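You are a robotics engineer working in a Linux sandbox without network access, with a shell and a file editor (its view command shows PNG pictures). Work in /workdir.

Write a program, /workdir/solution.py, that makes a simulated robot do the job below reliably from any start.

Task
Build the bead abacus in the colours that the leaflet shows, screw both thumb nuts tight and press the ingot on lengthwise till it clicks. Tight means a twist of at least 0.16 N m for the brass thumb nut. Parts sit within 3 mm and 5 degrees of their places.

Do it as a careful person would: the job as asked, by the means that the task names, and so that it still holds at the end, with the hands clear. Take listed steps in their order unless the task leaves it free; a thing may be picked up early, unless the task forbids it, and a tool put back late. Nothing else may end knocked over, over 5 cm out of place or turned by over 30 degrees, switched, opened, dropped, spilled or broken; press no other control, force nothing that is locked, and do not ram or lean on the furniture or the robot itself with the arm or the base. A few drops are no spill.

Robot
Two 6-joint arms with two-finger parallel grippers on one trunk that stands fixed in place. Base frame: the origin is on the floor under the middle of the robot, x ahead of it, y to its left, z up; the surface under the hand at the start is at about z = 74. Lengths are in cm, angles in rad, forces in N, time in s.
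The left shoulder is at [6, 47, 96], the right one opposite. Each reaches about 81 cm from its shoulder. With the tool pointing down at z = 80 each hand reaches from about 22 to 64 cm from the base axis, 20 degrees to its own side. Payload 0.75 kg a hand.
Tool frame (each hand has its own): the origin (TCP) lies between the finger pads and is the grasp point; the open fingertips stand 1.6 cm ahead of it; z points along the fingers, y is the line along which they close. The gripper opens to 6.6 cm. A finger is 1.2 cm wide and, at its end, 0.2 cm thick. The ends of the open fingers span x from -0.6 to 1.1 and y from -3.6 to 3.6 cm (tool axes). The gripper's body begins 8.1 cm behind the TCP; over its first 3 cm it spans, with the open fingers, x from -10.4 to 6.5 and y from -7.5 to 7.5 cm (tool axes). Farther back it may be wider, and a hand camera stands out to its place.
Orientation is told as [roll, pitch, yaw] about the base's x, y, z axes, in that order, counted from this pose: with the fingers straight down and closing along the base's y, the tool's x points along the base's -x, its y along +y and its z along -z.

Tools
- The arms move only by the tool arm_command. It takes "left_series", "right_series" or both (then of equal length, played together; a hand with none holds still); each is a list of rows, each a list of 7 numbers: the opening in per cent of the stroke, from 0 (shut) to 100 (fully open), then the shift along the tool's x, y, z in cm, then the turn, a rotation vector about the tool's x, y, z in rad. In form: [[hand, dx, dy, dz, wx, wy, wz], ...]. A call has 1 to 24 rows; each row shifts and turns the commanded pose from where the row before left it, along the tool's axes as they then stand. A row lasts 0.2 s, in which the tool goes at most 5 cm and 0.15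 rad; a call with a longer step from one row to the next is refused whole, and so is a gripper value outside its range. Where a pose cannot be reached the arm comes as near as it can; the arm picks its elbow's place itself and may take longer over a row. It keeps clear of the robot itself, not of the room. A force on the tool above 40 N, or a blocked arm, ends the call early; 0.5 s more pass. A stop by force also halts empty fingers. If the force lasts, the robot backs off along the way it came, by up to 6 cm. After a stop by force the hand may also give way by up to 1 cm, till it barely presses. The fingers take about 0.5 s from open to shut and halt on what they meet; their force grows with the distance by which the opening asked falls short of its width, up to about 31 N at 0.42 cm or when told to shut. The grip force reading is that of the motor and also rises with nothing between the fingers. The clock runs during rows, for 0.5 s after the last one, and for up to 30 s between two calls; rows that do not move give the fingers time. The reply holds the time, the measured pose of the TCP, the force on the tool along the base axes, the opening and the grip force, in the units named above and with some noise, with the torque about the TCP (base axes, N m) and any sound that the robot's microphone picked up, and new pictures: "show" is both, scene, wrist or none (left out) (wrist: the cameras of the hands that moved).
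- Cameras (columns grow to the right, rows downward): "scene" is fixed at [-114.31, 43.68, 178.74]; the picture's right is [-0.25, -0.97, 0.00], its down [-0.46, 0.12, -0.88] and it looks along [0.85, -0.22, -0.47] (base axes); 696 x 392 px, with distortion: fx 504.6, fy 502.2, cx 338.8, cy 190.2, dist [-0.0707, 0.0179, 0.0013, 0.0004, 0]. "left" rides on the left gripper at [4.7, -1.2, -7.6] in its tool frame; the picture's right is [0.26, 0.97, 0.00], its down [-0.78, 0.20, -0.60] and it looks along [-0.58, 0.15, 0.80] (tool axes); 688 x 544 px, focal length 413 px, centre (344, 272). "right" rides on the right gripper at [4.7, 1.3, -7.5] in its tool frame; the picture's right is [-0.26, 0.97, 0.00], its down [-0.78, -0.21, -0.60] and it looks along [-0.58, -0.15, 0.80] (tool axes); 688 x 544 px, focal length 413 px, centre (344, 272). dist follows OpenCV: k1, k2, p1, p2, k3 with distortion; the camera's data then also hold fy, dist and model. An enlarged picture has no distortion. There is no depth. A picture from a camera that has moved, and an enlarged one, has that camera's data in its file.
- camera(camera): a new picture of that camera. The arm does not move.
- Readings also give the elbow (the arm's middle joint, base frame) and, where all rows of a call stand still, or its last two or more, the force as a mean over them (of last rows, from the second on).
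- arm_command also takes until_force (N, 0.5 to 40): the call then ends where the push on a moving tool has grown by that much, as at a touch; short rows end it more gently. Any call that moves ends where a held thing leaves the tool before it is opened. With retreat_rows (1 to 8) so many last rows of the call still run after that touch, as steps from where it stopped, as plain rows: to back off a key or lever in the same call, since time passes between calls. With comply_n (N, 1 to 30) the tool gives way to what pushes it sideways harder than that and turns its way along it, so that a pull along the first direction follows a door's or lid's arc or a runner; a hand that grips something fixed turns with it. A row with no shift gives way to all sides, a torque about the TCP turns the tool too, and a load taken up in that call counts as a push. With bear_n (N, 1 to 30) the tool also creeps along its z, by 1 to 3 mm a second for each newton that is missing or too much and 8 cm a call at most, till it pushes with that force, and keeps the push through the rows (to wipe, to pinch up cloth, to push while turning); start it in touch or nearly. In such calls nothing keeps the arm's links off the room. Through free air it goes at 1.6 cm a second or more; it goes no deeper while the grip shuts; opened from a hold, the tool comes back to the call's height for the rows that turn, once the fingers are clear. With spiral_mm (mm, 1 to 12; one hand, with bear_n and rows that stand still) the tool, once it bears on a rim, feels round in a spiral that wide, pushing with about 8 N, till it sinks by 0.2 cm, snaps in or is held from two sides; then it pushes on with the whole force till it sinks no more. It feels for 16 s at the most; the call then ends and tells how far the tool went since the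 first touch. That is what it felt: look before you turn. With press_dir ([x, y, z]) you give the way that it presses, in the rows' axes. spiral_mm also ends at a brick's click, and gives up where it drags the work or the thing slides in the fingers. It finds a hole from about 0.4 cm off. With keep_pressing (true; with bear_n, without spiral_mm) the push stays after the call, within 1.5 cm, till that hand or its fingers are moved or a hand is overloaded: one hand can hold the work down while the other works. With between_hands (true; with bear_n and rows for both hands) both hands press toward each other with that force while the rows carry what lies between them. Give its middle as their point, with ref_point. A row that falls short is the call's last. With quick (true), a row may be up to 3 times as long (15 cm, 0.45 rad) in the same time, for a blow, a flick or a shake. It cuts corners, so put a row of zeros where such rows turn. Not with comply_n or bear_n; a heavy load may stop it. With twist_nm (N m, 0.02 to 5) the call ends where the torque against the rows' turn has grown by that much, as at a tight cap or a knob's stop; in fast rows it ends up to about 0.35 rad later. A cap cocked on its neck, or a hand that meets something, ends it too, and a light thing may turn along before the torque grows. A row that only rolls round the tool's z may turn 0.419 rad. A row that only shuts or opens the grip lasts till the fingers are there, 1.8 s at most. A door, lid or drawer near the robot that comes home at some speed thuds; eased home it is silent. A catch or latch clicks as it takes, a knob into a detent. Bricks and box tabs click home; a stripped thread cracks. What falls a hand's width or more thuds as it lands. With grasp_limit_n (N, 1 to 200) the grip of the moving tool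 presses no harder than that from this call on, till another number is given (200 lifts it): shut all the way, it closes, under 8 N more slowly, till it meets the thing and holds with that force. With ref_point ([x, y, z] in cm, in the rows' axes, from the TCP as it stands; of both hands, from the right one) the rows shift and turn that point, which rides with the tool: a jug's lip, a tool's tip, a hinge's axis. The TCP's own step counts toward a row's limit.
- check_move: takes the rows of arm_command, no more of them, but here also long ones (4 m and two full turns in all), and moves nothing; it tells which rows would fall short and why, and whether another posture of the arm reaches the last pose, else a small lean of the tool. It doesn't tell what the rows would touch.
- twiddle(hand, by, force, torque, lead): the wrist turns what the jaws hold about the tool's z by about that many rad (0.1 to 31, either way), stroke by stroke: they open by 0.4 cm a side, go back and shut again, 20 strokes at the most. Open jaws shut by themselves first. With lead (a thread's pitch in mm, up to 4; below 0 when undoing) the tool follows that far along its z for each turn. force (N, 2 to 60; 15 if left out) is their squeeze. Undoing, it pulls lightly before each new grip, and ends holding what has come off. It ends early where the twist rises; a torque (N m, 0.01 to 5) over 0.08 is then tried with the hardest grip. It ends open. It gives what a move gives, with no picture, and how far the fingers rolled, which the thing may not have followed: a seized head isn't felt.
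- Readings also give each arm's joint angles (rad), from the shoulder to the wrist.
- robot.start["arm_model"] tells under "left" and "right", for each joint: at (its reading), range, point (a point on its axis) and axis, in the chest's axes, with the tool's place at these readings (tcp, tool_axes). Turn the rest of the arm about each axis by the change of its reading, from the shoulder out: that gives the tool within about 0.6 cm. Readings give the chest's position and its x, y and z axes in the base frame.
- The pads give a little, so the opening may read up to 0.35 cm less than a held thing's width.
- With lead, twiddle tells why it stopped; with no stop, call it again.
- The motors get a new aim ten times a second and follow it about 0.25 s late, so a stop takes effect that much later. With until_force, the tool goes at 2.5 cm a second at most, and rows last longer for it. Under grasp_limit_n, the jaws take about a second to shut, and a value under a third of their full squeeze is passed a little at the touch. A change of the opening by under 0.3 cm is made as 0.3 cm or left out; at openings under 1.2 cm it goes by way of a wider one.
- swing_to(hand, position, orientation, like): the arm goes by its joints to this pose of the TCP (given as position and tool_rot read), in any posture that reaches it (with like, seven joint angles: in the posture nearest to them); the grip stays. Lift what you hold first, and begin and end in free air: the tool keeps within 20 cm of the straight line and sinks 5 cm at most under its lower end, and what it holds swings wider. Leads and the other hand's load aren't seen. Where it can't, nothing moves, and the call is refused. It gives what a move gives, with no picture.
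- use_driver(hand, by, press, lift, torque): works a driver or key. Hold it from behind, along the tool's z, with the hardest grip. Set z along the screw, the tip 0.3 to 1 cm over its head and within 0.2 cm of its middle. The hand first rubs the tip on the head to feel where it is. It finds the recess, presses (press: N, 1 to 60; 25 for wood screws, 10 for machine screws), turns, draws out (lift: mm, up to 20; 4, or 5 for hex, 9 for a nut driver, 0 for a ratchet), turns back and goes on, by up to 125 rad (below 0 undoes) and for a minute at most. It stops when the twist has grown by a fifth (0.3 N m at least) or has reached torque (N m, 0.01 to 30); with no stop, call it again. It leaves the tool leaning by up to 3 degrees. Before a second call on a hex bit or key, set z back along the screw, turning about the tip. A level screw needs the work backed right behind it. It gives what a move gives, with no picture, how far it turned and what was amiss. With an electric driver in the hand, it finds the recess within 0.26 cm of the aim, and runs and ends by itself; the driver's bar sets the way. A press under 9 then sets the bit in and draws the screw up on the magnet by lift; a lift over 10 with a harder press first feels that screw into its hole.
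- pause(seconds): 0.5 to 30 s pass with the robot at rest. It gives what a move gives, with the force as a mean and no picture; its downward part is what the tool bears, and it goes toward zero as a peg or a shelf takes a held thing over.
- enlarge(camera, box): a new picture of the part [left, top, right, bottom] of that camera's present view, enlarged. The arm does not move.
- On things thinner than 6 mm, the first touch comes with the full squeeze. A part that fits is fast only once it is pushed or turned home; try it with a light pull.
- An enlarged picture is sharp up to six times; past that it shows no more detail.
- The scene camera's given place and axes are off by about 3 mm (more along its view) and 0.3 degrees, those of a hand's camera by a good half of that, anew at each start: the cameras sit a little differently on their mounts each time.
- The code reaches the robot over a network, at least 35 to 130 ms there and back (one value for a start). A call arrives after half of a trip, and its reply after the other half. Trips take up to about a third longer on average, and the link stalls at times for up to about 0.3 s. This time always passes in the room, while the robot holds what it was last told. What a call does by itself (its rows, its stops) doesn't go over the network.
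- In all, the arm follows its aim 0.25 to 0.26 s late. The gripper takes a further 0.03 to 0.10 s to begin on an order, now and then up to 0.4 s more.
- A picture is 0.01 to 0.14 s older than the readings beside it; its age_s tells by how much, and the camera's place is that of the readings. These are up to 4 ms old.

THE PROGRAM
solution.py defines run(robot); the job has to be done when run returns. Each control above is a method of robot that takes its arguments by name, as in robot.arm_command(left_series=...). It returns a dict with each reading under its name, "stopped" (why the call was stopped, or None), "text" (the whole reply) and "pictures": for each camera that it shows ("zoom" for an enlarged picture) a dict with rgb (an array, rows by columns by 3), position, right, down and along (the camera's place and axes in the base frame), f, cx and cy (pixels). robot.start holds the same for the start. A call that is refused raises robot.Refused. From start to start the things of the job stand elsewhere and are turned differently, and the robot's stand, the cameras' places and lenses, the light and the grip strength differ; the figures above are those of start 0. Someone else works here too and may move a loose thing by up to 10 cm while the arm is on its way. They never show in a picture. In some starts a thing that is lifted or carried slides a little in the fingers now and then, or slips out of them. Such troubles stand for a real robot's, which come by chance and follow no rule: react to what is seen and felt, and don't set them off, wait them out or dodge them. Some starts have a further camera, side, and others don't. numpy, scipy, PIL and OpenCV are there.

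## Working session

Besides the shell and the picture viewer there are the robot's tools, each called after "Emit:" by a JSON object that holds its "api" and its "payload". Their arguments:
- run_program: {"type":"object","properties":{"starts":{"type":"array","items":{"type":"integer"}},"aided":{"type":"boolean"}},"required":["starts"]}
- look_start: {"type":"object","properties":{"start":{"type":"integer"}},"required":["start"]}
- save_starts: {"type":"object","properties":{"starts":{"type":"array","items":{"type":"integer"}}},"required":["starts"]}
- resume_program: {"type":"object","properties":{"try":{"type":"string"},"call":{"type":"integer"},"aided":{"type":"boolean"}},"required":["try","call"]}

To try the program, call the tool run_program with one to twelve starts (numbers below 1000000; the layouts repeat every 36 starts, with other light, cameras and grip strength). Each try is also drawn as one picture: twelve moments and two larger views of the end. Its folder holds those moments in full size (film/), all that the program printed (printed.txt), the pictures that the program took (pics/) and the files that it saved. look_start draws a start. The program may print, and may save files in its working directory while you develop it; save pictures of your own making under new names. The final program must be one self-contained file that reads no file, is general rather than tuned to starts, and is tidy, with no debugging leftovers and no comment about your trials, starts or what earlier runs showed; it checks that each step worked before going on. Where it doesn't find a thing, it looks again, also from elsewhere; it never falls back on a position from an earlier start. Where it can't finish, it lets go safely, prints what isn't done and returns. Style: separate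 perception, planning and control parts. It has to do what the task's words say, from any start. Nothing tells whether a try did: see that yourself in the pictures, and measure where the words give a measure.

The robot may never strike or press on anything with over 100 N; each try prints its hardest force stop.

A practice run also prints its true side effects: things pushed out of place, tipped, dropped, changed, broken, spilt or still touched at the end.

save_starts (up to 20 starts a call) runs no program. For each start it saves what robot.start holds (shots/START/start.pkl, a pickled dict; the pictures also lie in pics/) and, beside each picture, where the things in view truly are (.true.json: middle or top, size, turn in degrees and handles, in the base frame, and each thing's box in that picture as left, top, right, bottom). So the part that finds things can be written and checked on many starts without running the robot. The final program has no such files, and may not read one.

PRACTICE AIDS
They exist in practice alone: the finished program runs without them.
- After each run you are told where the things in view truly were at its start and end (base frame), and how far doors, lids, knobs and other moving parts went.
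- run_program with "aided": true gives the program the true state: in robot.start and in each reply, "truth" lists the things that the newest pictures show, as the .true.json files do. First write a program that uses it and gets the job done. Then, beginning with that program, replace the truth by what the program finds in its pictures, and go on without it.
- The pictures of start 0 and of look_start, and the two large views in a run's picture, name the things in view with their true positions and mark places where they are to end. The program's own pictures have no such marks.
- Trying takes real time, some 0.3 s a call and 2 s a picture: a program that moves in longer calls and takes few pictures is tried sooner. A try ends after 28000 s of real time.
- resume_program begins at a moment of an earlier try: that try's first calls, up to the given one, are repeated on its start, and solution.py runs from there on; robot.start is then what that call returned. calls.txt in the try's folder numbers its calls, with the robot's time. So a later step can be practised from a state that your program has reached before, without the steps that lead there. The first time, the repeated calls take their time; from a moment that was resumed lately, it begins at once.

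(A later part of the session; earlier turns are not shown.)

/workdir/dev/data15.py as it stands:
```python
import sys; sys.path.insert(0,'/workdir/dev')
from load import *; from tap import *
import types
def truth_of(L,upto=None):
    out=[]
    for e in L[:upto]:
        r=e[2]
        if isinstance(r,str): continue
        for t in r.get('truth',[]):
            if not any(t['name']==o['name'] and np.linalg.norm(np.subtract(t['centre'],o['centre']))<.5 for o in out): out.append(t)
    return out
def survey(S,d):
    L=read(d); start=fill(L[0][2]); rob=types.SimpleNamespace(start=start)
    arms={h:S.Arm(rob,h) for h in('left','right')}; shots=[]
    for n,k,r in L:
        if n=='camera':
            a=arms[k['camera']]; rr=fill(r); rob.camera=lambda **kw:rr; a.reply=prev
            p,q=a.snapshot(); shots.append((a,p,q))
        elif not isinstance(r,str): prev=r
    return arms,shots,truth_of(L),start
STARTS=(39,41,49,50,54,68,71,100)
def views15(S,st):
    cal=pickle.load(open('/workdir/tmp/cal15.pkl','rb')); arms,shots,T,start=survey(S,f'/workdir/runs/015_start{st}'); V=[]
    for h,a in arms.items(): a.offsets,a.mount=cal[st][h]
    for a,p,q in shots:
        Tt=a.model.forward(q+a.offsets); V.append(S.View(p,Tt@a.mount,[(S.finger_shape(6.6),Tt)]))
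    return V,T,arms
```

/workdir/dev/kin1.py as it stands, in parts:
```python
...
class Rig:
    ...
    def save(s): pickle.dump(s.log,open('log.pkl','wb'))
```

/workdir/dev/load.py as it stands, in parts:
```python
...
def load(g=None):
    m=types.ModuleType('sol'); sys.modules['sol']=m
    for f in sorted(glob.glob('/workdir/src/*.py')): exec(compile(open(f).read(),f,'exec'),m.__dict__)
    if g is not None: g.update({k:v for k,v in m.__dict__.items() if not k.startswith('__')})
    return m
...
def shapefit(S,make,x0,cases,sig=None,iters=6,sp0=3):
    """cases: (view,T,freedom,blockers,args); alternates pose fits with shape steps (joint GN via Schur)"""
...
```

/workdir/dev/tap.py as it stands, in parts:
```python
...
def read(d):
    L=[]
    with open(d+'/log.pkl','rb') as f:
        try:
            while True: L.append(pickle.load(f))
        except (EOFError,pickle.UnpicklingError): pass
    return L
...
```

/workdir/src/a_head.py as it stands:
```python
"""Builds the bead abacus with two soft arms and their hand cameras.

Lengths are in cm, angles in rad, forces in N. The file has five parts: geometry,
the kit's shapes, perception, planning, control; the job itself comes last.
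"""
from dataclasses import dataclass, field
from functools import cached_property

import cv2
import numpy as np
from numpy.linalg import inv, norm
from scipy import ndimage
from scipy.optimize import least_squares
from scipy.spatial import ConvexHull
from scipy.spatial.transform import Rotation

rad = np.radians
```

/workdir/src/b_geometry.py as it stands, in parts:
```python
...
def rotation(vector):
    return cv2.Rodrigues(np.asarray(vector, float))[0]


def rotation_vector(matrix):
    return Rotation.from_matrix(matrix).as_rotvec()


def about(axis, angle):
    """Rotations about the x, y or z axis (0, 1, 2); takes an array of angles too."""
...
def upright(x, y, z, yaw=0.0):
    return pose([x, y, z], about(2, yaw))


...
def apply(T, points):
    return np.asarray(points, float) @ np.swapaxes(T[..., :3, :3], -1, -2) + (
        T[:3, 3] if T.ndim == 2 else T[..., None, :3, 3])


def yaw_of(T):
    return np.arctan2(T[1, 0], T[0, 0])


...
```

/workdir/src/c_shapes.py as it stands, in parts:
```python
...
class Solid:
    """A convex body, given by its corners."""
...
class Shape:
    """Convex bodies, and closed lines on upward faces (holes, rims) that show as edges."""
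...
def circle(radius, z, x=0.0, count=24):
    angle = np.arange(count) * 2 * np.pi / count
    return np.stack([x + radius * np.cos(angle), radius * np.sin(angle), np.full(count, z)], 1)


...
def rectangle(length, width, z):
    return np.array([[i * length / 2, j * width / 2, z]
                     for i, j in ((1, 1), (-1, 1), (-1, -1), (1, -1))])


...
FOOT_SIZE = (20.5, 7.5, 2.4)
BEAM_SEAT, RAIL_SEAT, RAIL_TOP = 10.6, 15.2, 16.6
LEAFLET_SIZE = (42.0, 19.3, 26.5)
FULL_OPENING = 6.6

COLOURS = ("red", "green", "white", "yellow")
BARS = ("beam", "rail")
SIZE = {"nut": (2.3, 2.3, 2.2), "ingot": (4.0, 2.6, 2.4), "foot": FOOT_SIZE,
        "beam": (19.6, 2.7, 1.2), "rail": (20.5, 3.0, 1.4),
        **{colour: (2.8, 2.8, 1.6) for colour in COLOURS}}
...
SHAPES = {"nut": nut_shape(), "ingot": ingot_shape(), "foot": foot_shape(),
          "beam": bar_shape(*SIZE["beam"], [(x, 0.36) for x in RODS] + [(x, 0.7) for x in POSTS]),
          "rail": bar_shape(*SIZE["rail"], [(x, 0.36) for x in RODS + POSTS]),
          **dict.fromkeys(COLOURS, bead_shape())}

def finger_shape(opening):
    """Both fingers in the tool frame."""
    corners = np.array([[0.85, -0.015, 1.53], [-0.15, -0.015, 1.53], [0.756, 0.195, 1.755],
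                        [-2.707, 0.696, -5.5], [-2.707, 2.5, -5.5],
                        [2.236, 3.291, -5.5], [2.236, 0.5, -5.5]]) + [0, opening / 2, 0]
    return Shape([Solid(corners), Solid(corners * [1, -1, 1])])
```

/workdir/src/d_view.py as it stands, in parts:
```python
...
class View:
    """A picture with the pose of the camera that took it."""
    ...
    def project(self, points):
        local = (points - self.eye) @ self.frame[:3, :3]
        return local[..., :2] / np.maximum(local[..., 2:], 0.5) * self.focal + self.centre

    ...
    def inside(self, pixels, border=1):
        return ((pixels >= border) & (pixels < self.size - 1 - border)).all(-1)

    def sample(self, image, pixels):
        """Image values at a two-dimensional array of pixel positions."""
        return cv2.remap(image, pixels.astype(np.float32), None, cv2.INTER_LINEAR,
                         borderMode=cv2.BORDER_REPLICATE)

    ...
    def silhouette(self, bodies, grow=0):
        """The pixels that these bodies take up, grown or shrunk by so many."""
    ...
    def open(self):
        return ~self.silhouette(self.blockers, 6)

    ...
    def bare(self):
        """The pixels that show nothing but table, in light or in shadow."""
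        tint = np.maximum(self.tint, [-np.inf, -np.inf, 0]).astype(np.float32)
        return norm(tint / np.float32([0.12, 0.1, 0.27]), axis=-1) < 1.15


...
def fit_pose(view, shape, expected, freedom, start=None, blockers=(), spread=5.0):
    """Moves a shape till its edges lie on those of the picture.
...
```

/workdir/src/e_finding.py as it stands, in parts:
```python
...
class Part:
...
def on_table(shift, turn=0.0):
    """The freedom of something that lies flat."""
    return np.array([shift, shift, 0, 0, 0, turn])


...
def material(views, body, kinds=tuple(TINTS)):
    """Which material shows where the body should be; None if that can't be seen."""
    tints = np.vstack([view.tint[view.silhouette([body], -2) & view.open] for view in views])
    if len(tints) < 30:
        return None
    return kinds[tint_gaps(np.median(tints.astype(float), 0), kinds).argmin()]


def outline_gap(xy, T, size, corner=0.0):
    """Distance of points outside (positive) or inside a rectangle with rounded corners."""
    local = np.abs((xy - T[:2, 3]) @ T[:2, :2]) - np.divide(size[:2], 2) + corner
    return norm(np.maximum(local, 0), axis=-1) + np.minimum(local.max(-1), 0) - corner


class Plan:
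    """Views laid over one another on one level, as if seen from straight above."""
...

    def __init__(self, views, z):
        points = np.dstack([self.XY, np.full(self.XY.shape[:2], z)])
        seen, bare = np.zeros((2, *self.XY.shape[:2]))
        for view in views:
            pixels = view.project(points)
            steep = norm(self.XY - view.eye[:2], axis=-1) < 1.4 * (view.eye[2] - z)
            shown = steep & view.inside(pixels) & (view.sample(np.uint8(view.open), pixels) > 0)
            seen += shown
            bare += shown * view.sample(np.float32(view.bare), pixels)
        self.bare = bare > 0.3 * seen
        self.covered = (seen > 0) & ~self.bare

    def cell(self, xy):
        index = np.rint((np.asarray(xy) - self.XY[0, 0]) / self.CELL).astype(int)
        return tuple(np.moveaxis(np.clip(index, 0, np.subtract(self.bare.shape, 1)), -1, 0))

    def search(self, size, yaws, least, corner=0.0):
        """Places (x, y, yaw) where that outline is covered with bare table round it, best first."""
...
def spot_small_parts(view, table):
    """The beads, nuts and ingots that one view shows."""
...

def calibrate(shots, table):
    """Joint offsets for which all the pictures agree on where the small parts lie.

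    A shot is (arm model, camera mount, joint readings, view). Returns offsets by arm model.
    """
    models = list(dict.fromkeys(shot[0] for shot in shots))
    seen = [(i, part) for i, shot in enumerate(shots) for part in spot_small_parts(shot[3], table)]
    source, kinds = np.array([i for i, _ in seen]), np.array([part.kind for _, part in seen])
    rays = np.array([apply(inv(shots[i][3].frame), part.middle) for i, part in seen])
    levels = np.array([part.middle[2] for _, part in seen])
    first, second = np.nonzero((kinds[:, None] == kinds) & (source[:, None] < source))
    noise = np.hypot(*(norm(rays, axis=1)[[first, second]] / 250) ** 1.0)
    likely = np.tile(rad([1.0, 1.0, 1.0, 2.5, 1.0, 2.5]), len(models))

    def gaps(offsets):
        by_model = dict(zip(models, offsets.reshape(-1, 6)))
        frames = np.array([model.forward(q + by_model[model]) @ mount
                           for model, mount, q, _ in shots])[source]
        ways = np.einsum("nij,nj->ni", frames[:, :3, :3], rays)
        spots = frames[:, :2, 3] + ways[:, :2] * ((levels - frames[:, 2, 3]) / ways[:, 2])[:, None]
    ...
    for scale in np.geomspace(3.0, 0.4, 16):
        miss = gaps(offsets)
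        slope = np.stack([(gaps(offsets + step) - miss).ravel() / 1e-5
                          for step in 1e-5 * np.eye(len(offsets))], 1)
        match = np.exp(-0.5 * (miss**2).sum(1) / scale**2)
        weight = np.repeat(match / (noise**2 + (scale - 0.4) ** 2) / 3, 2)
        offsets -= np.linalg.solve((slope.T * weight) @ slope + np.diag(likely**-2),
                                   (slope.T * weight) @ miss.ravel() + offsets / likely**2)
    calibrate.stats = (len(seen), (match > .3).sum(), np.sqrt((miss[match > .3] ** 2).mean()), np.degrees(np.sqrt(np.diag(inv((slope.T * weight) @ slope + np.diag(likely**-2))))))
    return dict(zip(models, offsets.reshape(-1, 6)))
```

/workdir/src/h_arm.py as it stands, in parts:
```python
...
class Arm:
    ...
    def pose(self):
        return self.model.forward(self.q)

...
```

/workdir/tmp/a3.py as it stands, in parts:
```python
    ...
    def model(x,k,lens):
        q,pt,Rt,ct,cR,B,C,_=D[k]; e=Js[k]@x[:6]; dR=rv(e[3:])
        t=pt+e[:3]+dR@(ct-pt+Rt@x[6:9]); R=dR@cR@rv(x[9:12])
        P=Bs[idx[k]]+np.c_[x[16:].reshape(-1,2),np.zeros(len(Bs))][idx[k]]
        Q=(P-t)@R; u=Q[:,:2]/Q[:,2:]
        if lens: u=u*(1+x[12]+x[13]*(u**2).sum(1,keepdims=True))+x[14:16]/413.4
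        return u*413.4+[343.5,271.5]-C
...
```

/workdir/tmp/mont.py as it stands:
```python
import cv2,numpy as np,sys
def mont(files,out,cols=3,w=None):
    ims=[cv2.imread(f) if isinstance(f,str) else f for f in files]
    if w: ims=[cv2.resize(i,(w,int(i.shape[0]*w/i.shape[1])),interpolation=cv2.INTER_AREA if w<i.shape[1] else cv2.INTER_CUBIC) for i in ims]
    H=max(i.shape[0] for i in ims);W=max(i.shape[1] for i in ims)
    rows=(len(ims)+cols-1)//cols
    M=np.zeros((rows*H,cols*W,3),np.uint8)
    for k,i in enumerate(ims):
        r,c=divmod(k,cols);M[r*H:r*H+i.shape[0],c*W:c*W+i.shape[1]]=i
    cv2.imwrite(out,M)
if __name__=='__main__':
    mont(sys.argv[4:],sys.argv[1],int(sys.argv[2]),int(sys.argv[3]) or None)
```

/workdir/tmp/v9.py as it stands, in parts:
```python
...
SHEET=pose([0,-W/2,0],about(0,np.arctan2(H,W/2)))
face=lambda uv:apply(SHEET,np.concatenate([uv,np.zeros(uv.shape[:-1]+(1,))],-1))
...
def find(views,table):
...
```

View /workdir/tmp/m.png

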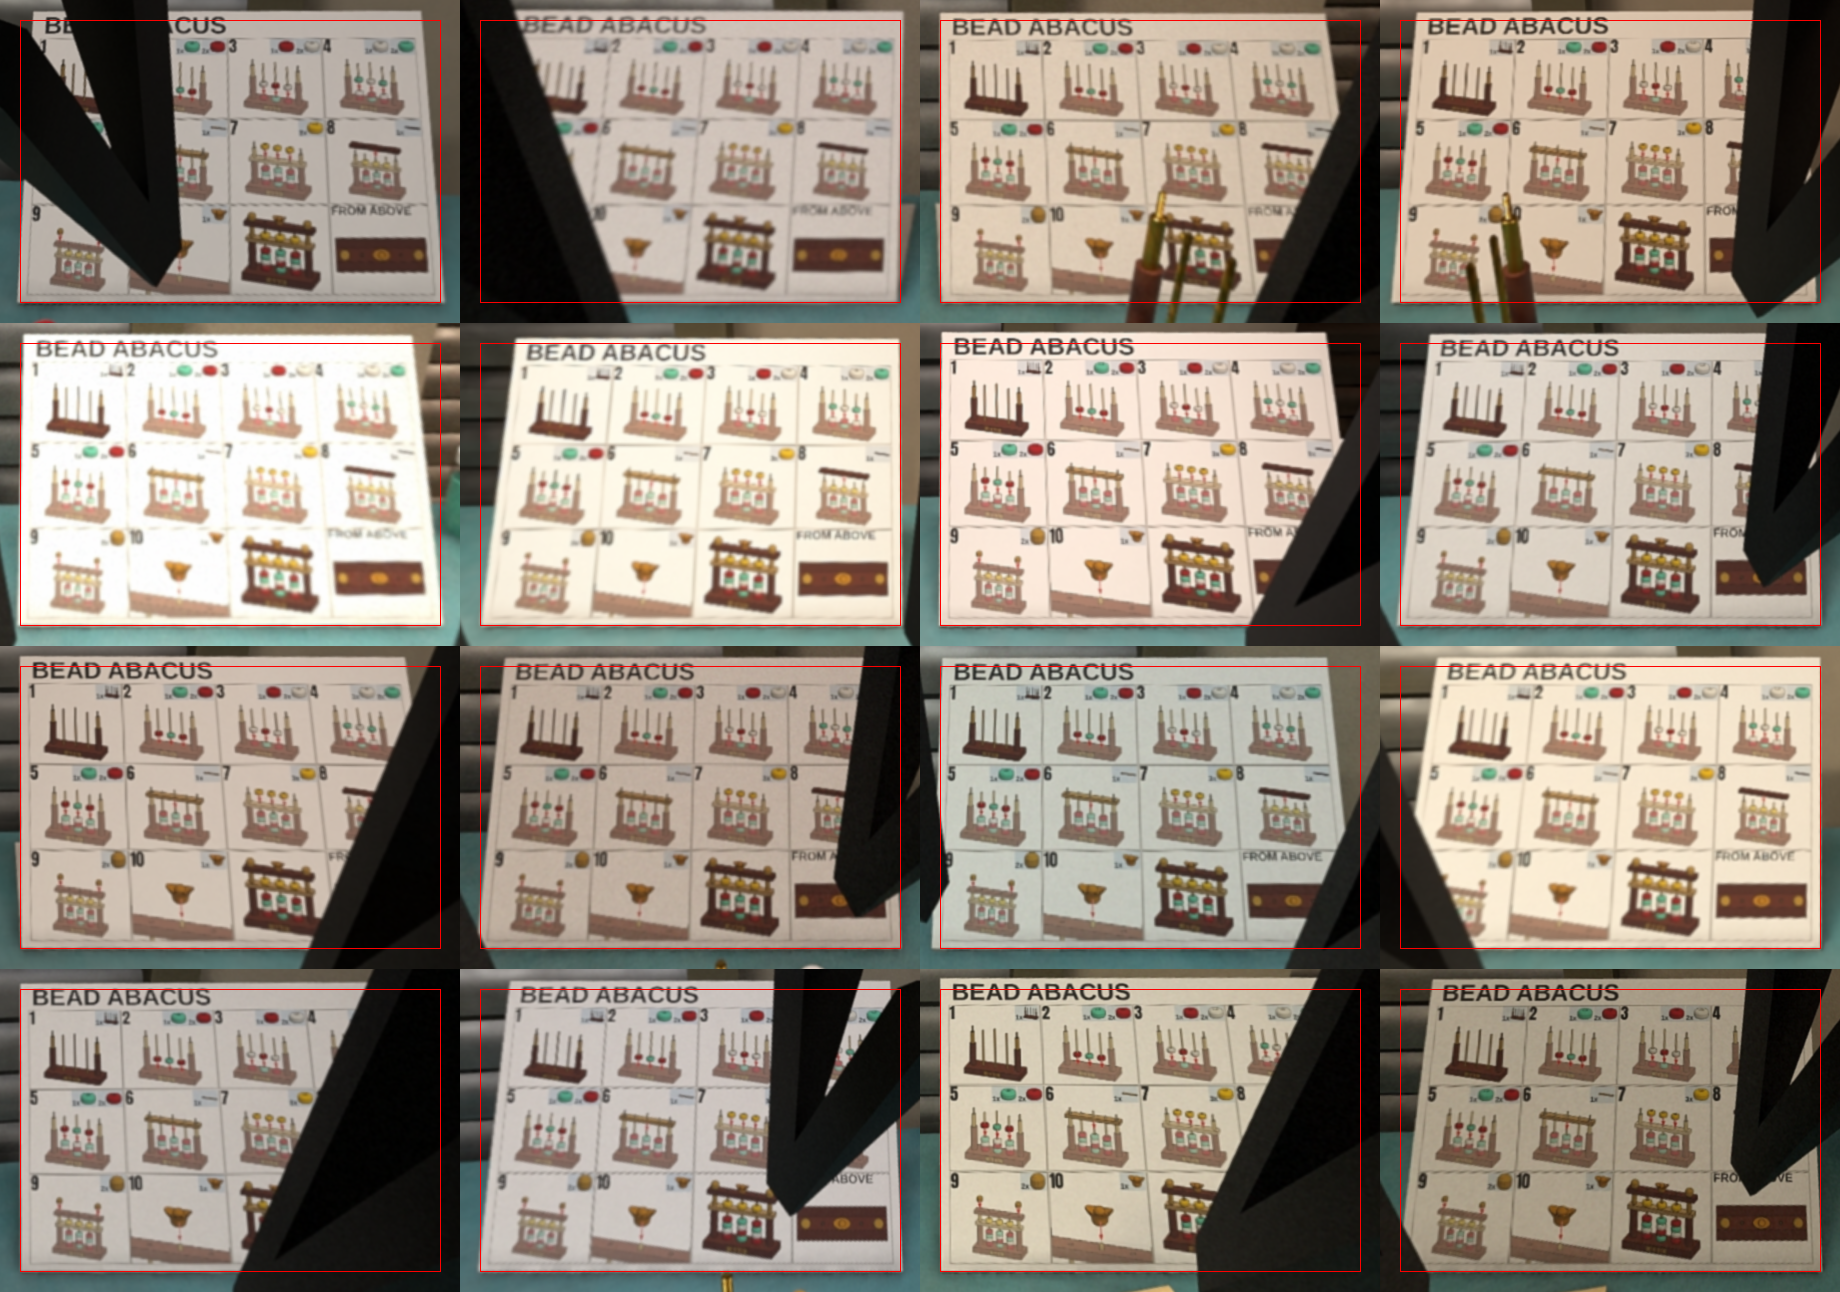

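```bash
cd /workdir && cat > tmp/v10.py <<'E'
exec(open('tmp/v9.py').read().split('ims=[]')[0])
def make(L=42,D=13.4,H=26.5,z0=0):
    return Shape([Solid([[i*L/2,-W/2+j*D,z0+j*(H-z0)] for i in(-1,1) for j in(0,1)]+[[0,3,H/2]])])
cases=[]
for st in STARTS:
    V,T,arms=views15(S,st); P,s=find(V,74.)
    for i in (6,13): cases.append((V[i],P,on_table(.5,.03),(),()))
x,Ts=shapefit(S,make,[42,13.4,26.5,0],cases,sig=[.3,1,.5,.1],sp0=6)
L,D,H,z0=x; slant=np.hypot(D,H); SHEET=pose([0,-W/2,0],about(0,np.arctan2(H,D))); print(slant,np.degrees(np.arctan2(D,H)))
uv=np.stack(np.meshgrid(np.arange(-22,22,.04),np.arange(30.5,-.5,-.04)),-1); acc=[]
for c,T in zip(cases,Ts):
    v=c[0]; px=v.project(apply(T,face(uv))); im=v.sample(v.rgb,px); ok=v.inside(px)&(v.sample(np.uint8(v.open),px)>0)
    im=im/np.percentile(im[ok],75,axis=0)*230; im[~ok]=np.nan; acc.append(im.astype(np.float16))
M=np.nan_to_num(np.nanmean(acc,0,dtype=np.float32)); im=np.clip(M,0,255).astype(np.uint8)[...,::-1].copy()
for u in range(-20,21,2): cv2.putText(im,str(u),(int((u+22)*25)-5,12),0,.4,(255,0,0)); cv2.line(im,(int((u+22)*25),14),(int((u+22)*25),22),(255,0,0))
for w in range(0,30,2): cv2.putText(im,str(w),(0,int((30.5-w)*25)+4),0,.4,(255,0,0)); cv2.line(im,(18,int((30.5-w)*25)),(26,int((30.5-w)*25)),(255,0,0))
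cv2.imwrite('tmp/m.png',im); np.save('tmp/sheet.npy',M)
E
python tmp/v10.py 2>&1 | grep -v Warn
```

```text
shape [42.199, 15.022, 26.411, 0.217] sd [0.088, 0.083, 0.026, 0.071] support 0.90
30.38439907958656 29.63117341623385
```

View /workdir/tmp/m.png

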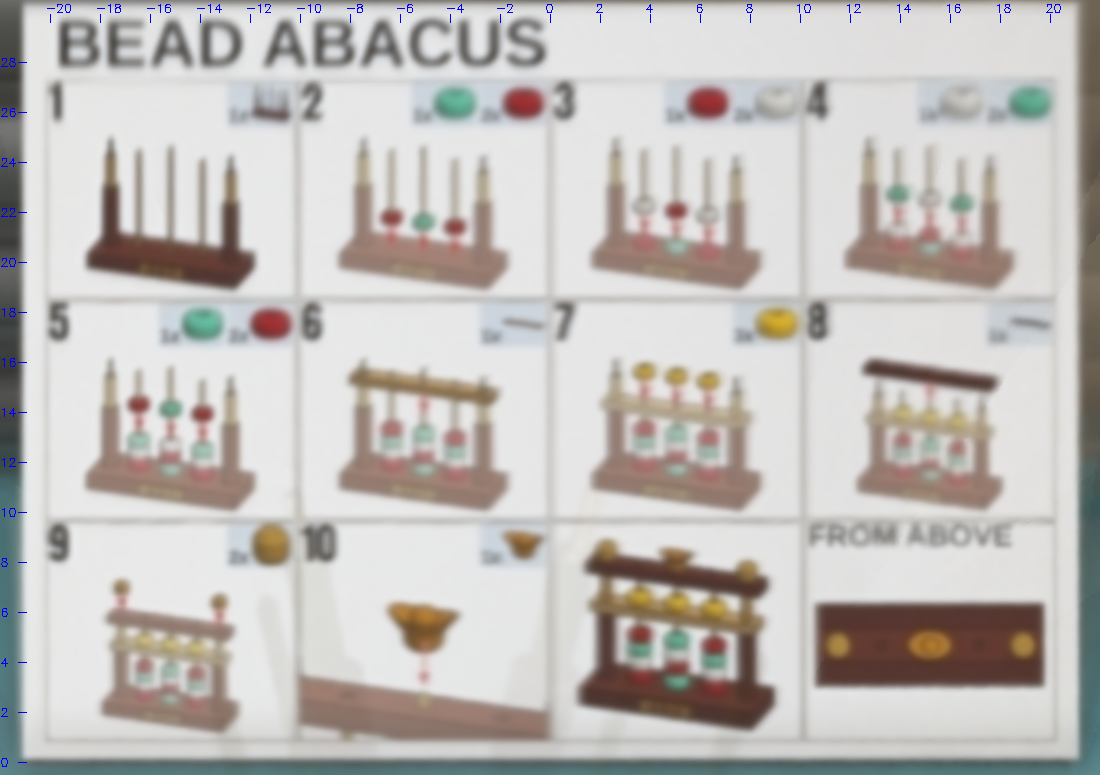

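```bash
cd /workdir
cat > tmp/v11.py <<'E'
import sys,time; sys.path.insert(0,'/workdir/dev')
from data15 import *; S=load(globals())
ims=[]
for st in (39,71):
    V,T,arms=views15(S,st)
    for i in (1,4,5):
        v=V[i]; im=(255*(np.clip(v.rgb,0,255)/255)**.5).astype(np.uint8)[...,::-1].copy()
        def line(P,c): 
            P=np.linspace(*P,60); l=(P-v.eye)@v.frame[:3,2]; cv2.polylines(im,[v.project(P[l>1]).round().astype(np.int32)],False,c,1)
        for x,z,c in ((16,83,(0,0,255)),(14,83,(0,255,0)),(16,79,(255,0,0)),(18,74,(0,255,255))): line([[x,-60,z],[x,60,z]],c)
        line([[0,37,83],[16,37,83]],(0,0,255)); line([[0,57,83],[16,57,83]],(0,0,255))
        ims.append(cv2.resize(im,None,fx=.8,fy=.8,interpolation=cv2.INTER_AREA))
mont(ims,'tmp/m.png',3)
E
python tmp/v11.py; python -c "
import cv2
a=[cv2.imread(f'/workdir/runs/015_start{s}/im0000_scene.png') for s in (39,71)]; m=cv2.imread('/workdir/tmp/m.png')
import numpy as np
b=np.hstack(a); b=cv2.resize(b,(m.shape[1],int(b.shape[0]*m.shape[1]/b.shape[1]))); cv2.imwrite('/workdir/tmp/m.png',np.vstack([m,b]))"
```

```text
(no output)
```

View /workdir/tmp/m.png

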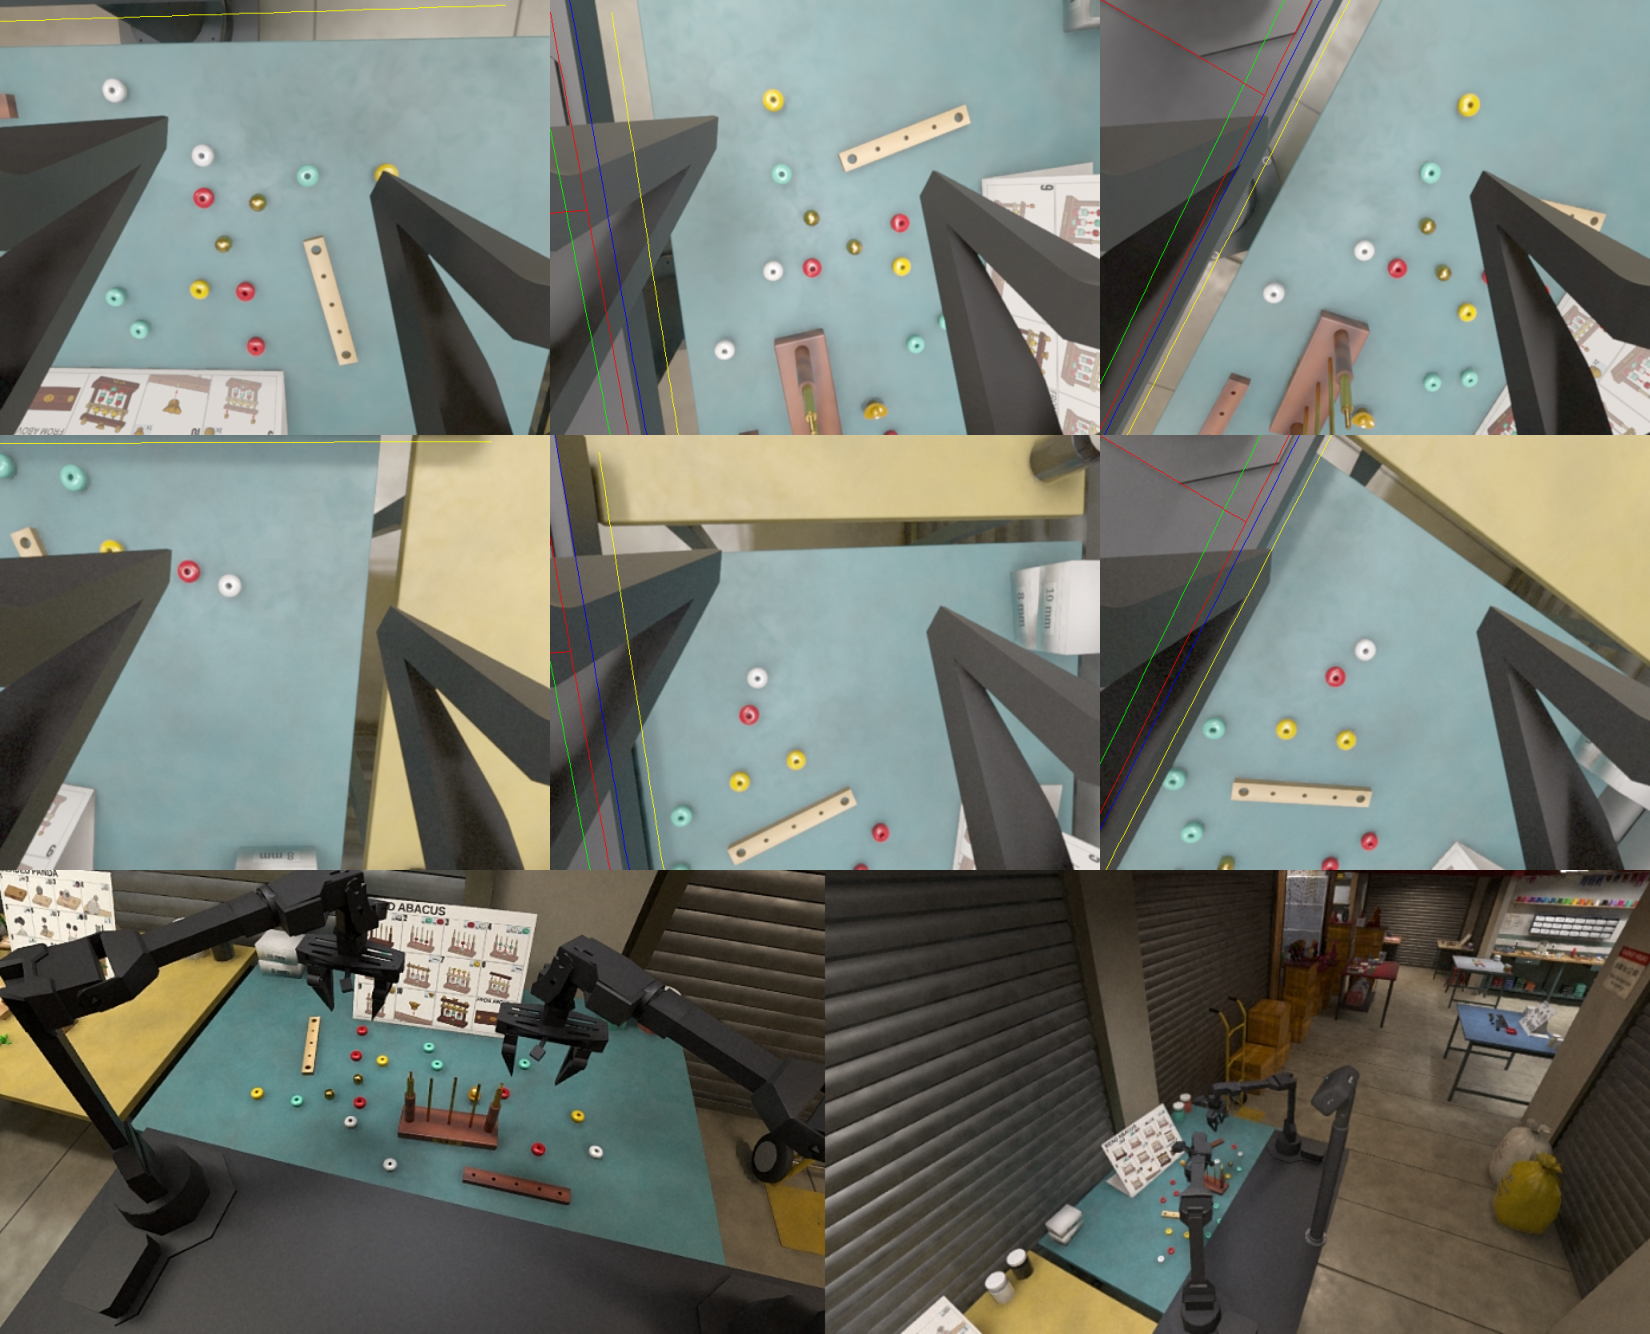

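```bash
cd /workdir
python - <<'E'
p='src/e_finding.py'; s=open(p).read()
s=s.replace('''    def __init__(self, views, z):''','''    def __init__(self, views, z, tall=()):''')
s=s.replace('''            shown = steep & view.inside(pixels) & (view.sample(np.uint8(view.open), pixels) > 0)
''','''            unhidden = np.uint8(view.open & ~view.silhouette(tall, 3))
            shown = steep & view.inside(pixels) & (view.sample(unhidden, pixels) > 0)
''')
s=s.replace('''    def cell(self, xy):
        index = np.rint((np.asarray(xy) - self.XY[0, 0]) / self.CELL).astype(int)
        return tuple(np.moveaxis(np.clip(index, 0, np.subtract(self.bare.shape, 1)), -1, 0))
''','''    @classmethod
    def cell(cls, xy):
        index = np.rint((np.asarray(xy) - cls.XY[0, 0]) / cls.CELL).astype(int)
        return tuple(np.moveaxis(np.clip(index, 0, np.subtract(cls.XY.shape[:2], 1)), -1, 0))

    @classmethod
    def distance_to(cls, cells):
        return cv2.distanceTransform(np.uint8(~cells), cv2.DIST_L2, 5) * cls.CELL
''')
s=s.replace('''    calibrate.stats = (len(seen), (match > .3).sum(), np.sqrt((miss[match > .3] ** 2).mean()), np.degrees(np.sqrt(np.diag(inv((slope.T * weight) @ slope + np.diag(likely**-2))))))
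    return dict(zip(models, offsets.reshape(-1, 6)))''','''    matched = np.concatenate([source[first[match > 0.3]], source[second[match > 0.3]]])
    if min(sum(shots[i][0] is model for i in matched) for model in models) < 25:
        return None
    return dict(zip(models, offsets.reshape(-1, 6)))''')
s=s.replace('''    A shot is (arm model, camera mount, joint readings, view). Returns offsets by arm model.
''','''    A shot is (arm model, camera mount, joint readings, view). Returns the offsets by arm
    model, or None if the pictures have too little in common.
''')
s=s.replace("noise = np.hypot(*(norm(rays, axis=1)[[first, second]] / 250) ** 1.0)","noise = np.hypot(*norm(rays, axis=1)[[first, second]]) / 250")
s=s.replace('''    source, kinds =''','''    if len(seen) < 20:
        return None
    source, kinds =''')
s=s.replace('''def calibrate(shots, table):''','''def camera_mount(pictures, told_mount):
    """The camera's true place on the gripper, from where it sees the open fingers."""
    freedom = np.array([0.1, 0.1, 0.15, 0.003, 0.003, 0.003])
    fits = [fit_pose(View(picture, told_mount), finger_shape(FULL_OPENING), np.eye(4), freedom,
                     spread=14) for picture in pictures]
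    good = np.array([fit.pose for fit in fits if fit.support > max(f.support for f in fits) - 0.05])
    turn = np.median(rotation_vector(good[:, :3, :3]), 0)
    return inv(pose(np.median(good[:, :3, 3], 0), rotation(turn))) @ told_mount


def calibrate(shots, table):''')
open(p,'w').write(s)
p='src/c_shapes.py'; s=open(p).read()
s=s.replace("LEAFLET_SIZE = (42.0, 19.3, 26.5)\n","")
s=s.replace('''def finger_shape''','''# The leaflet's origin is in the middle of its lower front edge; it leans back along y.
SHEET_SIZE = (42.1, 30.4)
SHEET = pose(R=about(0, rad(60.4)))
SHEET_CORNERS = apply(SHEET, rectangle(*SHEET_SIZE, 0) + [0, SHEET_SIZE[1] / 2, 0])
SHEET_SHAPE = Shape([Solid([*SHEET_CORNERS, [0, 10, 13]])])
LEAFLET = Solid([*SHEET_CORNERS, [-21, 21, 0], [21, 21, 0]])


def finger_shape''')
open(p,'w').write(s)
E
cat > src/f_scene.py <<'E'
# ---------------------------------------------------------------- perception: the leaflet

# Where on the sheet the bead steps show the middle one of their three new beads.
BEAD_STEPS = np.array([[-5.05, 21.6], [5.05, 22.05], [15.2, 22.55], [-15.15, 14.1], [5.05, 15.4]])
NEXT_ROD = np.array([1.27, -0.18])


def on_sheet(leaflet, places):
    return apply(leaflet @ SHEET, np.insert(places, 2, 0.0, axis=-1))


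def grid(*axes):
    return np.stack(np.meshgrid(*axes, indexing="ij"), -1).reshape(-1, len(axes))


def find_leaflet(views, table):
    """The stand of the sheet for which the views show paper inside its edge and none outside."""
    places = grid(np.arange(-24, 24.1, 2), np.arange(-3, 34, 2))
    gap = outline_gap(places, upright(0, SHEET_SIZE[1] / 2, 0), SHEET_SIZE)
    places, wanted = places[gap > -3.5], -np.sign(gap[gap > -3.5])
    papers = []
    for view in views:
        red, blue, light = np.moveaxis(view.tint, -1, 0)
        paper = (np.abs(red - 0.25) < 0.2) & (np.abs(blue) < 0.15) & (light > -0.15)
        papers.append(np.pad((np.float32(paper) - 0.35) * view.open, 1))
    stands = grid(np.arange(44, 84, 3), np.arange(-39, 40, 3), rad(np.arange(-130, -49, 10)))
    for step in (1.0, 0.35, 0.0):
        frames = pose(np.insert(stands[:, :2], 2, table, axis=1), about(2, stands[:, 2]))
        points = on_sheet(frames, places)
        score = sum(view.sample(paper, view.project(points) + 1) @ wanted
                    for view, paper in zip(views, papers))
        stands = stands[score.argmax()] + step * grid(*[np.arange(-3, 4)] * 3) * [1, 1, rad(3)]
    return frames[score.argmax()] if score.max() > 40 else None


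def read_leaflet(views, leaflet):
    """The colours of the five rows of beads from the bottom up; None if one can't be read.

    The rows are the same from either side, so both outer beads vote on one colour.
    """
    patch = grid(np.linspace(-0.25, 0.25, 5), np.linspace(-0.12, 0.2, 4))
    votes = np.zeros((len(BEAD_STEPS), 2, len(COLOURS)))
    for view in views:
        fit = fit_pose(view, SHEET_SHAPE, leaflet, np.array([0.5, 0.5, 0.2, 0.01, 0.01, 0.02]), spread=8)
        if fit.support < 0.6 or fit.count < 100:
            continue
        for (row, step), rod in product(enumerate(BEAD_STEPS), (-1, 0, 1)):
            centres = np.array([step + rod * NEXT_ROD, step + [-3.9, 0]])
            pixels = view.project(on_sheet(fit.pose, centres[:, None] + patch))
            if view.inside(pixels).all() and view.sample(np.uint8(view.open), pixels).all():
                bead, paper = np.log(view.sample(view.rgb, pixels) + 4).mean(1)
                red, green, blue = bead - paper
                lead = {"red": red - green - 0.1, "green": 2 * (green - red), "white": 0.17,
                        "yellow": green - blue - 0.05}
                votes[row, abs(rod), COLOURS.index(max(lead, key=lead.get))] += 1
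    if (votes.max(-1) <= votes.sum(-1) / 2).any():
        return None
    return [(COLOURS[outer], COLOURS[middle], COLOURS[outer]) for middle, outer in votes.argmax(-1)]


# ---------------------------------------------------------------- perception: the whole table


def best_fit(views, shape, expected, freedom):
    fits = [fit_pose(view, shape, expected, freedom) for view in views]
    return max(fits, key=lambda fit: fit.support**3 * fit.count)


def find_foot(views, table):
    for x, y, yaw in Plan(views, table + 2.2).search(FOOT_SIZE, rad(np.arange(0, 180, 4)), 1.2):
        fit = best_fit(views, SHAPES["foot"], upright(x, y, table, yaw), on_table(0.5, 0.04))
        if fit.support > 0.5:
            return Part("foot", fit.pose)
    return None


def find_bars(views, table, tall):
    bars = {}
    for x, y, yaw in Plan(views, table + 1.2, tall).search((20, 2.8), rad(np.arange(0, 180, 3)), 1.2):
        guess = upright(x, y, table, yaw)
        kind = material(views, (SHAPES["beam"], guess))
        if kind in BARS and kind not in bars:
            fit = best_fit(views, SHAPES[kind], guess, on_table(0.5, 0.04))
            if fit.support > 0.6:
                bars[kind] = Part(kind, fit.pose)
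    return list(bars.values())


def find_small_parts(views, table, plan, bars):
    """Merges what the views show singly, and drops what another view shows to be bare table."""
    sightings = [part for view in views for part in spot_small_parts(view, table)]
    parts = []
    while sightings:
        group = max(([other for other in sightings if norm(other.xy - part.xy) < 1.0]
                     for part in sightings), key=len)
        sightings = [part for part in sightings if part not in group]
        kind = Counter(part.kind for part in group).most_common(1)[0][0]
        group = [part for part in group if part.kind == kind]
        xy = np.median([part.xy for part in group], 0)
        yaw = np.angle(sum(np.exp(2j * yaw_of(part.pose)) for part in group)) / 2
        apart = all(outline_gap(xy, other.pose, SIZE[other.kind], 1.1) > 0.7 for other in parts + bars)
        if apart and plan.covered[Plan.cell(xy + circle(0.6, 0)[:, :2])].mean() > 0.7:
            parts.append(Part(kind, upright(*xy, table, yaw)))
    return parts


class Scene:
    """What lies where on the table, from a round of views."""

    def __init__(self, views, table, leaflet, foot, mounted):
        self.table, self.leaflet, self.foot = table, leaflet, foot
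        self.mounted = mounted              # parts on the foot, with poses in its frame
        tall = [foot.body, (Shape([LEAFLET]), leaflet), *self.mounted_bodies()]
        plan = Plan(views, table + 0.9, tall)
        bars = find_bars(views, table, tall)
        self.parts = bars + find_small_parts(views, table, plan, bars)
        self._map_the_rest(plan)

    def mounted_bodies(self):
        return [(SHAPES[part.kind], self.foot.pose @ part.pose) for part in self.mounted]

    def _map_the_rest(self, plan):
        """Distance maps: to the table's edge, and to small and large things that aren't ours."""
        def opened(cells, width):
            disc = cv2.getStructuringElement(cv2.MORPH_ELLIPSE, (int(width / Plan.CELL) | 1,) * 2)
            return cv2.morphologyEx(np.uint8(cells), cv2.MORPH_OPEN, disc) > 0

        pieces, _ = ndimage.label(opened(plan.bare, 2.0))
        top = pieces == np.bincount(pieces.ravel())[1:].argmax() + 1
        top = cv2.fillConvexPoly(np.uint8(top), cv2.convexHull(cv2.findNonZero(np.uint8(top))), 1) > 0
        strange = plan.covered & top
        for part in [self.foot, *self.parts]:
            strange &= outline_gap(Plan.XY, part.pose, SIZE[part.kind]) > 0.8
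        self.to_edge = Plan.distance_to(~top)
        self.to_clutter = {3.0: Plan.distance_to(opened(strange, 1.2)),     # by likely height
                           14.0: Plan.distance_to(opened(strange, 4.0))}
E
sed -i 's/^from dataclasses import dataclass, field/from collections import Counter\nfrom dataclasses import dataclass, field/; s/^from functools import cached_property/from functools import cached_property\nfrom itertools import product/' src/a_head.py
cat >> dev/load.py <<'E'
def draw_scene(S,sc,views=None,scale=1.5):
    P=S.Plan; im=np.full(P.XY.shape[:2]+(3,),60,np.uint8); im[sc.to_edge>0]=(130,120,80)
    if views:
        pts=np.dstack([P.XY,np.full(P.XY.shape[:2],sc.table+.9)]); acc=0; n=0
        for v in views:
            px=v.project(pts); ok=(v.inside(px)&(v.sample(np.uint8(v.open),px)>0))*(v.eye[2]-sc.table)**4/np.linalg.norm(pts-v.eye,axis=-1)**4; acc=acc+v.sample(v.rgb,px)*ok[...,None]; n=n+ok
        im=(acc/(n[...,None]+1e-9)).astype(np.uint8)[...,::-1].copy(); im[sc.to_edge==0]//=2
    for h,c in ((3.,(255,0,255)),(14.,(0,0,255))): im[sc.to_clutter[h]==0]=c
    im=cv2.resize(im[::-1,::-1],None,fx=scale,fy=scale); H,W=P.XY.shape[:2]
    px=lambda p:np.round(np.stack([W-.5-(p[...,1]+72)/P.CELL,H-.5-(p[...,0]-10)/P.CELL],-1)*scale).astype(np.int32)
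    for p in sc.parts+[sc.foot]:
        cv2.polylines(im,[px(S.apply(p.pose,S.rectangle(*S.SIZE[p.kind])))],True,(255,255,255),1); cv2.putText(im,p.kind[:2],tuple(int(a) for a in px(p.xy)+[7,-5]),0,.4,(0,255,255))
    cv2.polylines(im,[px(S.apply(sc.leaflet,S.SHEET_CORNERS))],True,(0,255,0),1); return im
E
cat > tmp/v12.py <<'E'
import sys,time; sys.path.insert(0,'/workdir/dev')
from data15 import *; S=load(globals())
ims=[]; out={}
for st in STARTS:
    V,T,arms=views15(S,st); t0=time.time(); A=V[:6]+V[7:13]
    lf=find_leaflet(A,74.); t1=time.time(); pat=read_leaflet(V,lf); t2=time.time(); foot=find_foot(A,74.); t3=time.time(); sc=Scene(A,74.,lf,foot,[])
    print(st,lf[:2,3],pat and [''.join(c[0] for c in r) for r in pat],foot.xy,dict(Counter(p.kind for p in sc.parts)),np.diff([t0,t1,t2,t3,time.time()]).round(1))
    ims.append(draw_scene(S,sc,A,1.3)); out[st]=dict(sc.__dict__,foot=sc.foot.pose,parts=[(p.kind,p.pose) for p in sc.parts])
pickle.dump(out,open('tmp/sc15.pkl','wb')); mont(ims,'tmp/m.png',3)
E
python tmp/v12.py
```

```text
39 [68.   15.35] None [38.18  5.02] {'beam': 1, 'rail': 1, 'white': 3, 'nut': 2, 'green': 4, 'yellow': 3, 'ingot': 1, 'red': 5} [0.7 0.1 0.8 3.3]
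41 [67.65 -8.  ] ['rgr', 'wrw', 'gwg', 'rgr', 'yyy'] [52.07 -3.31] {'rail': 1, 'beam': 1, 'red': 5, 'green': 4, 'nut': 2, 'white': 3, 'yellow': 3, 'ingot': 1} [0.6 0.1 0.8 3.5]
49 [69.3  -0.65] ['rgr', 'wrw', 'gwg', 'rgr', 'yyy'] [38.23 10.72] {'beam': 1, 'rail': 1, 'green': 4, 'yellow': 3, 'red': 5, 'ingot': 1, 'white': 3, 'nut': 2} [0.6 0.1 0.8 3.5]
50 [62.   -4.35] ['rgr', 'wrw', 'gwg', 'rgr', 'yyy'] [41.95  6.29] {'beam': 1, 'rail': 1, 'yellow': 3, 'red': 5, 'white': 3, 'ingot': 1, 'green': 4, 'nut': 2} [0.6 0.1 0.8 3.4]
54 [63.35 -9.  ] ['rgr', 'wrw', 'gwg', 'rgr', 'yyy'] [ 40.11 -19.71] {'rail': 1, 'beam': 1, 'green': 4, 'nut': 2, 'red': 5, 'yellow': 3, 'white': 3, 'ingot': 1} [0.6 0.1 0.8 3.2]
68 [64.35  2.65] ['rgr', 'wrw', 'gwg', 'rgr', 'yyy'] [38.3  -2.38] {'rail': 1, 'beam': 1, 'green': 4, 'yellow': 3, 'red': 5, 'nut': 2, 'ingot': 1, 'white': 3} [0.5 0.1 0.8 3.4]
71 [ 61.65 -11.35] None [ 36.42 -14.7 ] {'beam': 1, 'rail': 1, 'green': 4, 'nut': 2, 'ingot': 1, 'white': 3, 'yellow': 3, 'red': 5} [0.6 0.1 0.7 3.4]
100 [56.   -6.35] ['rgr', 'wrw', 'gwg', 'rgr', 'yyy'] [36.01  0.88] {'beam': 1, 'rail': 1, 'yellow': 3, 'red': 5, 'ingot': 1, 'green': 4, 'white': 3, 'nut': 2} [0.6 0.1 0.8 3.6]
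```

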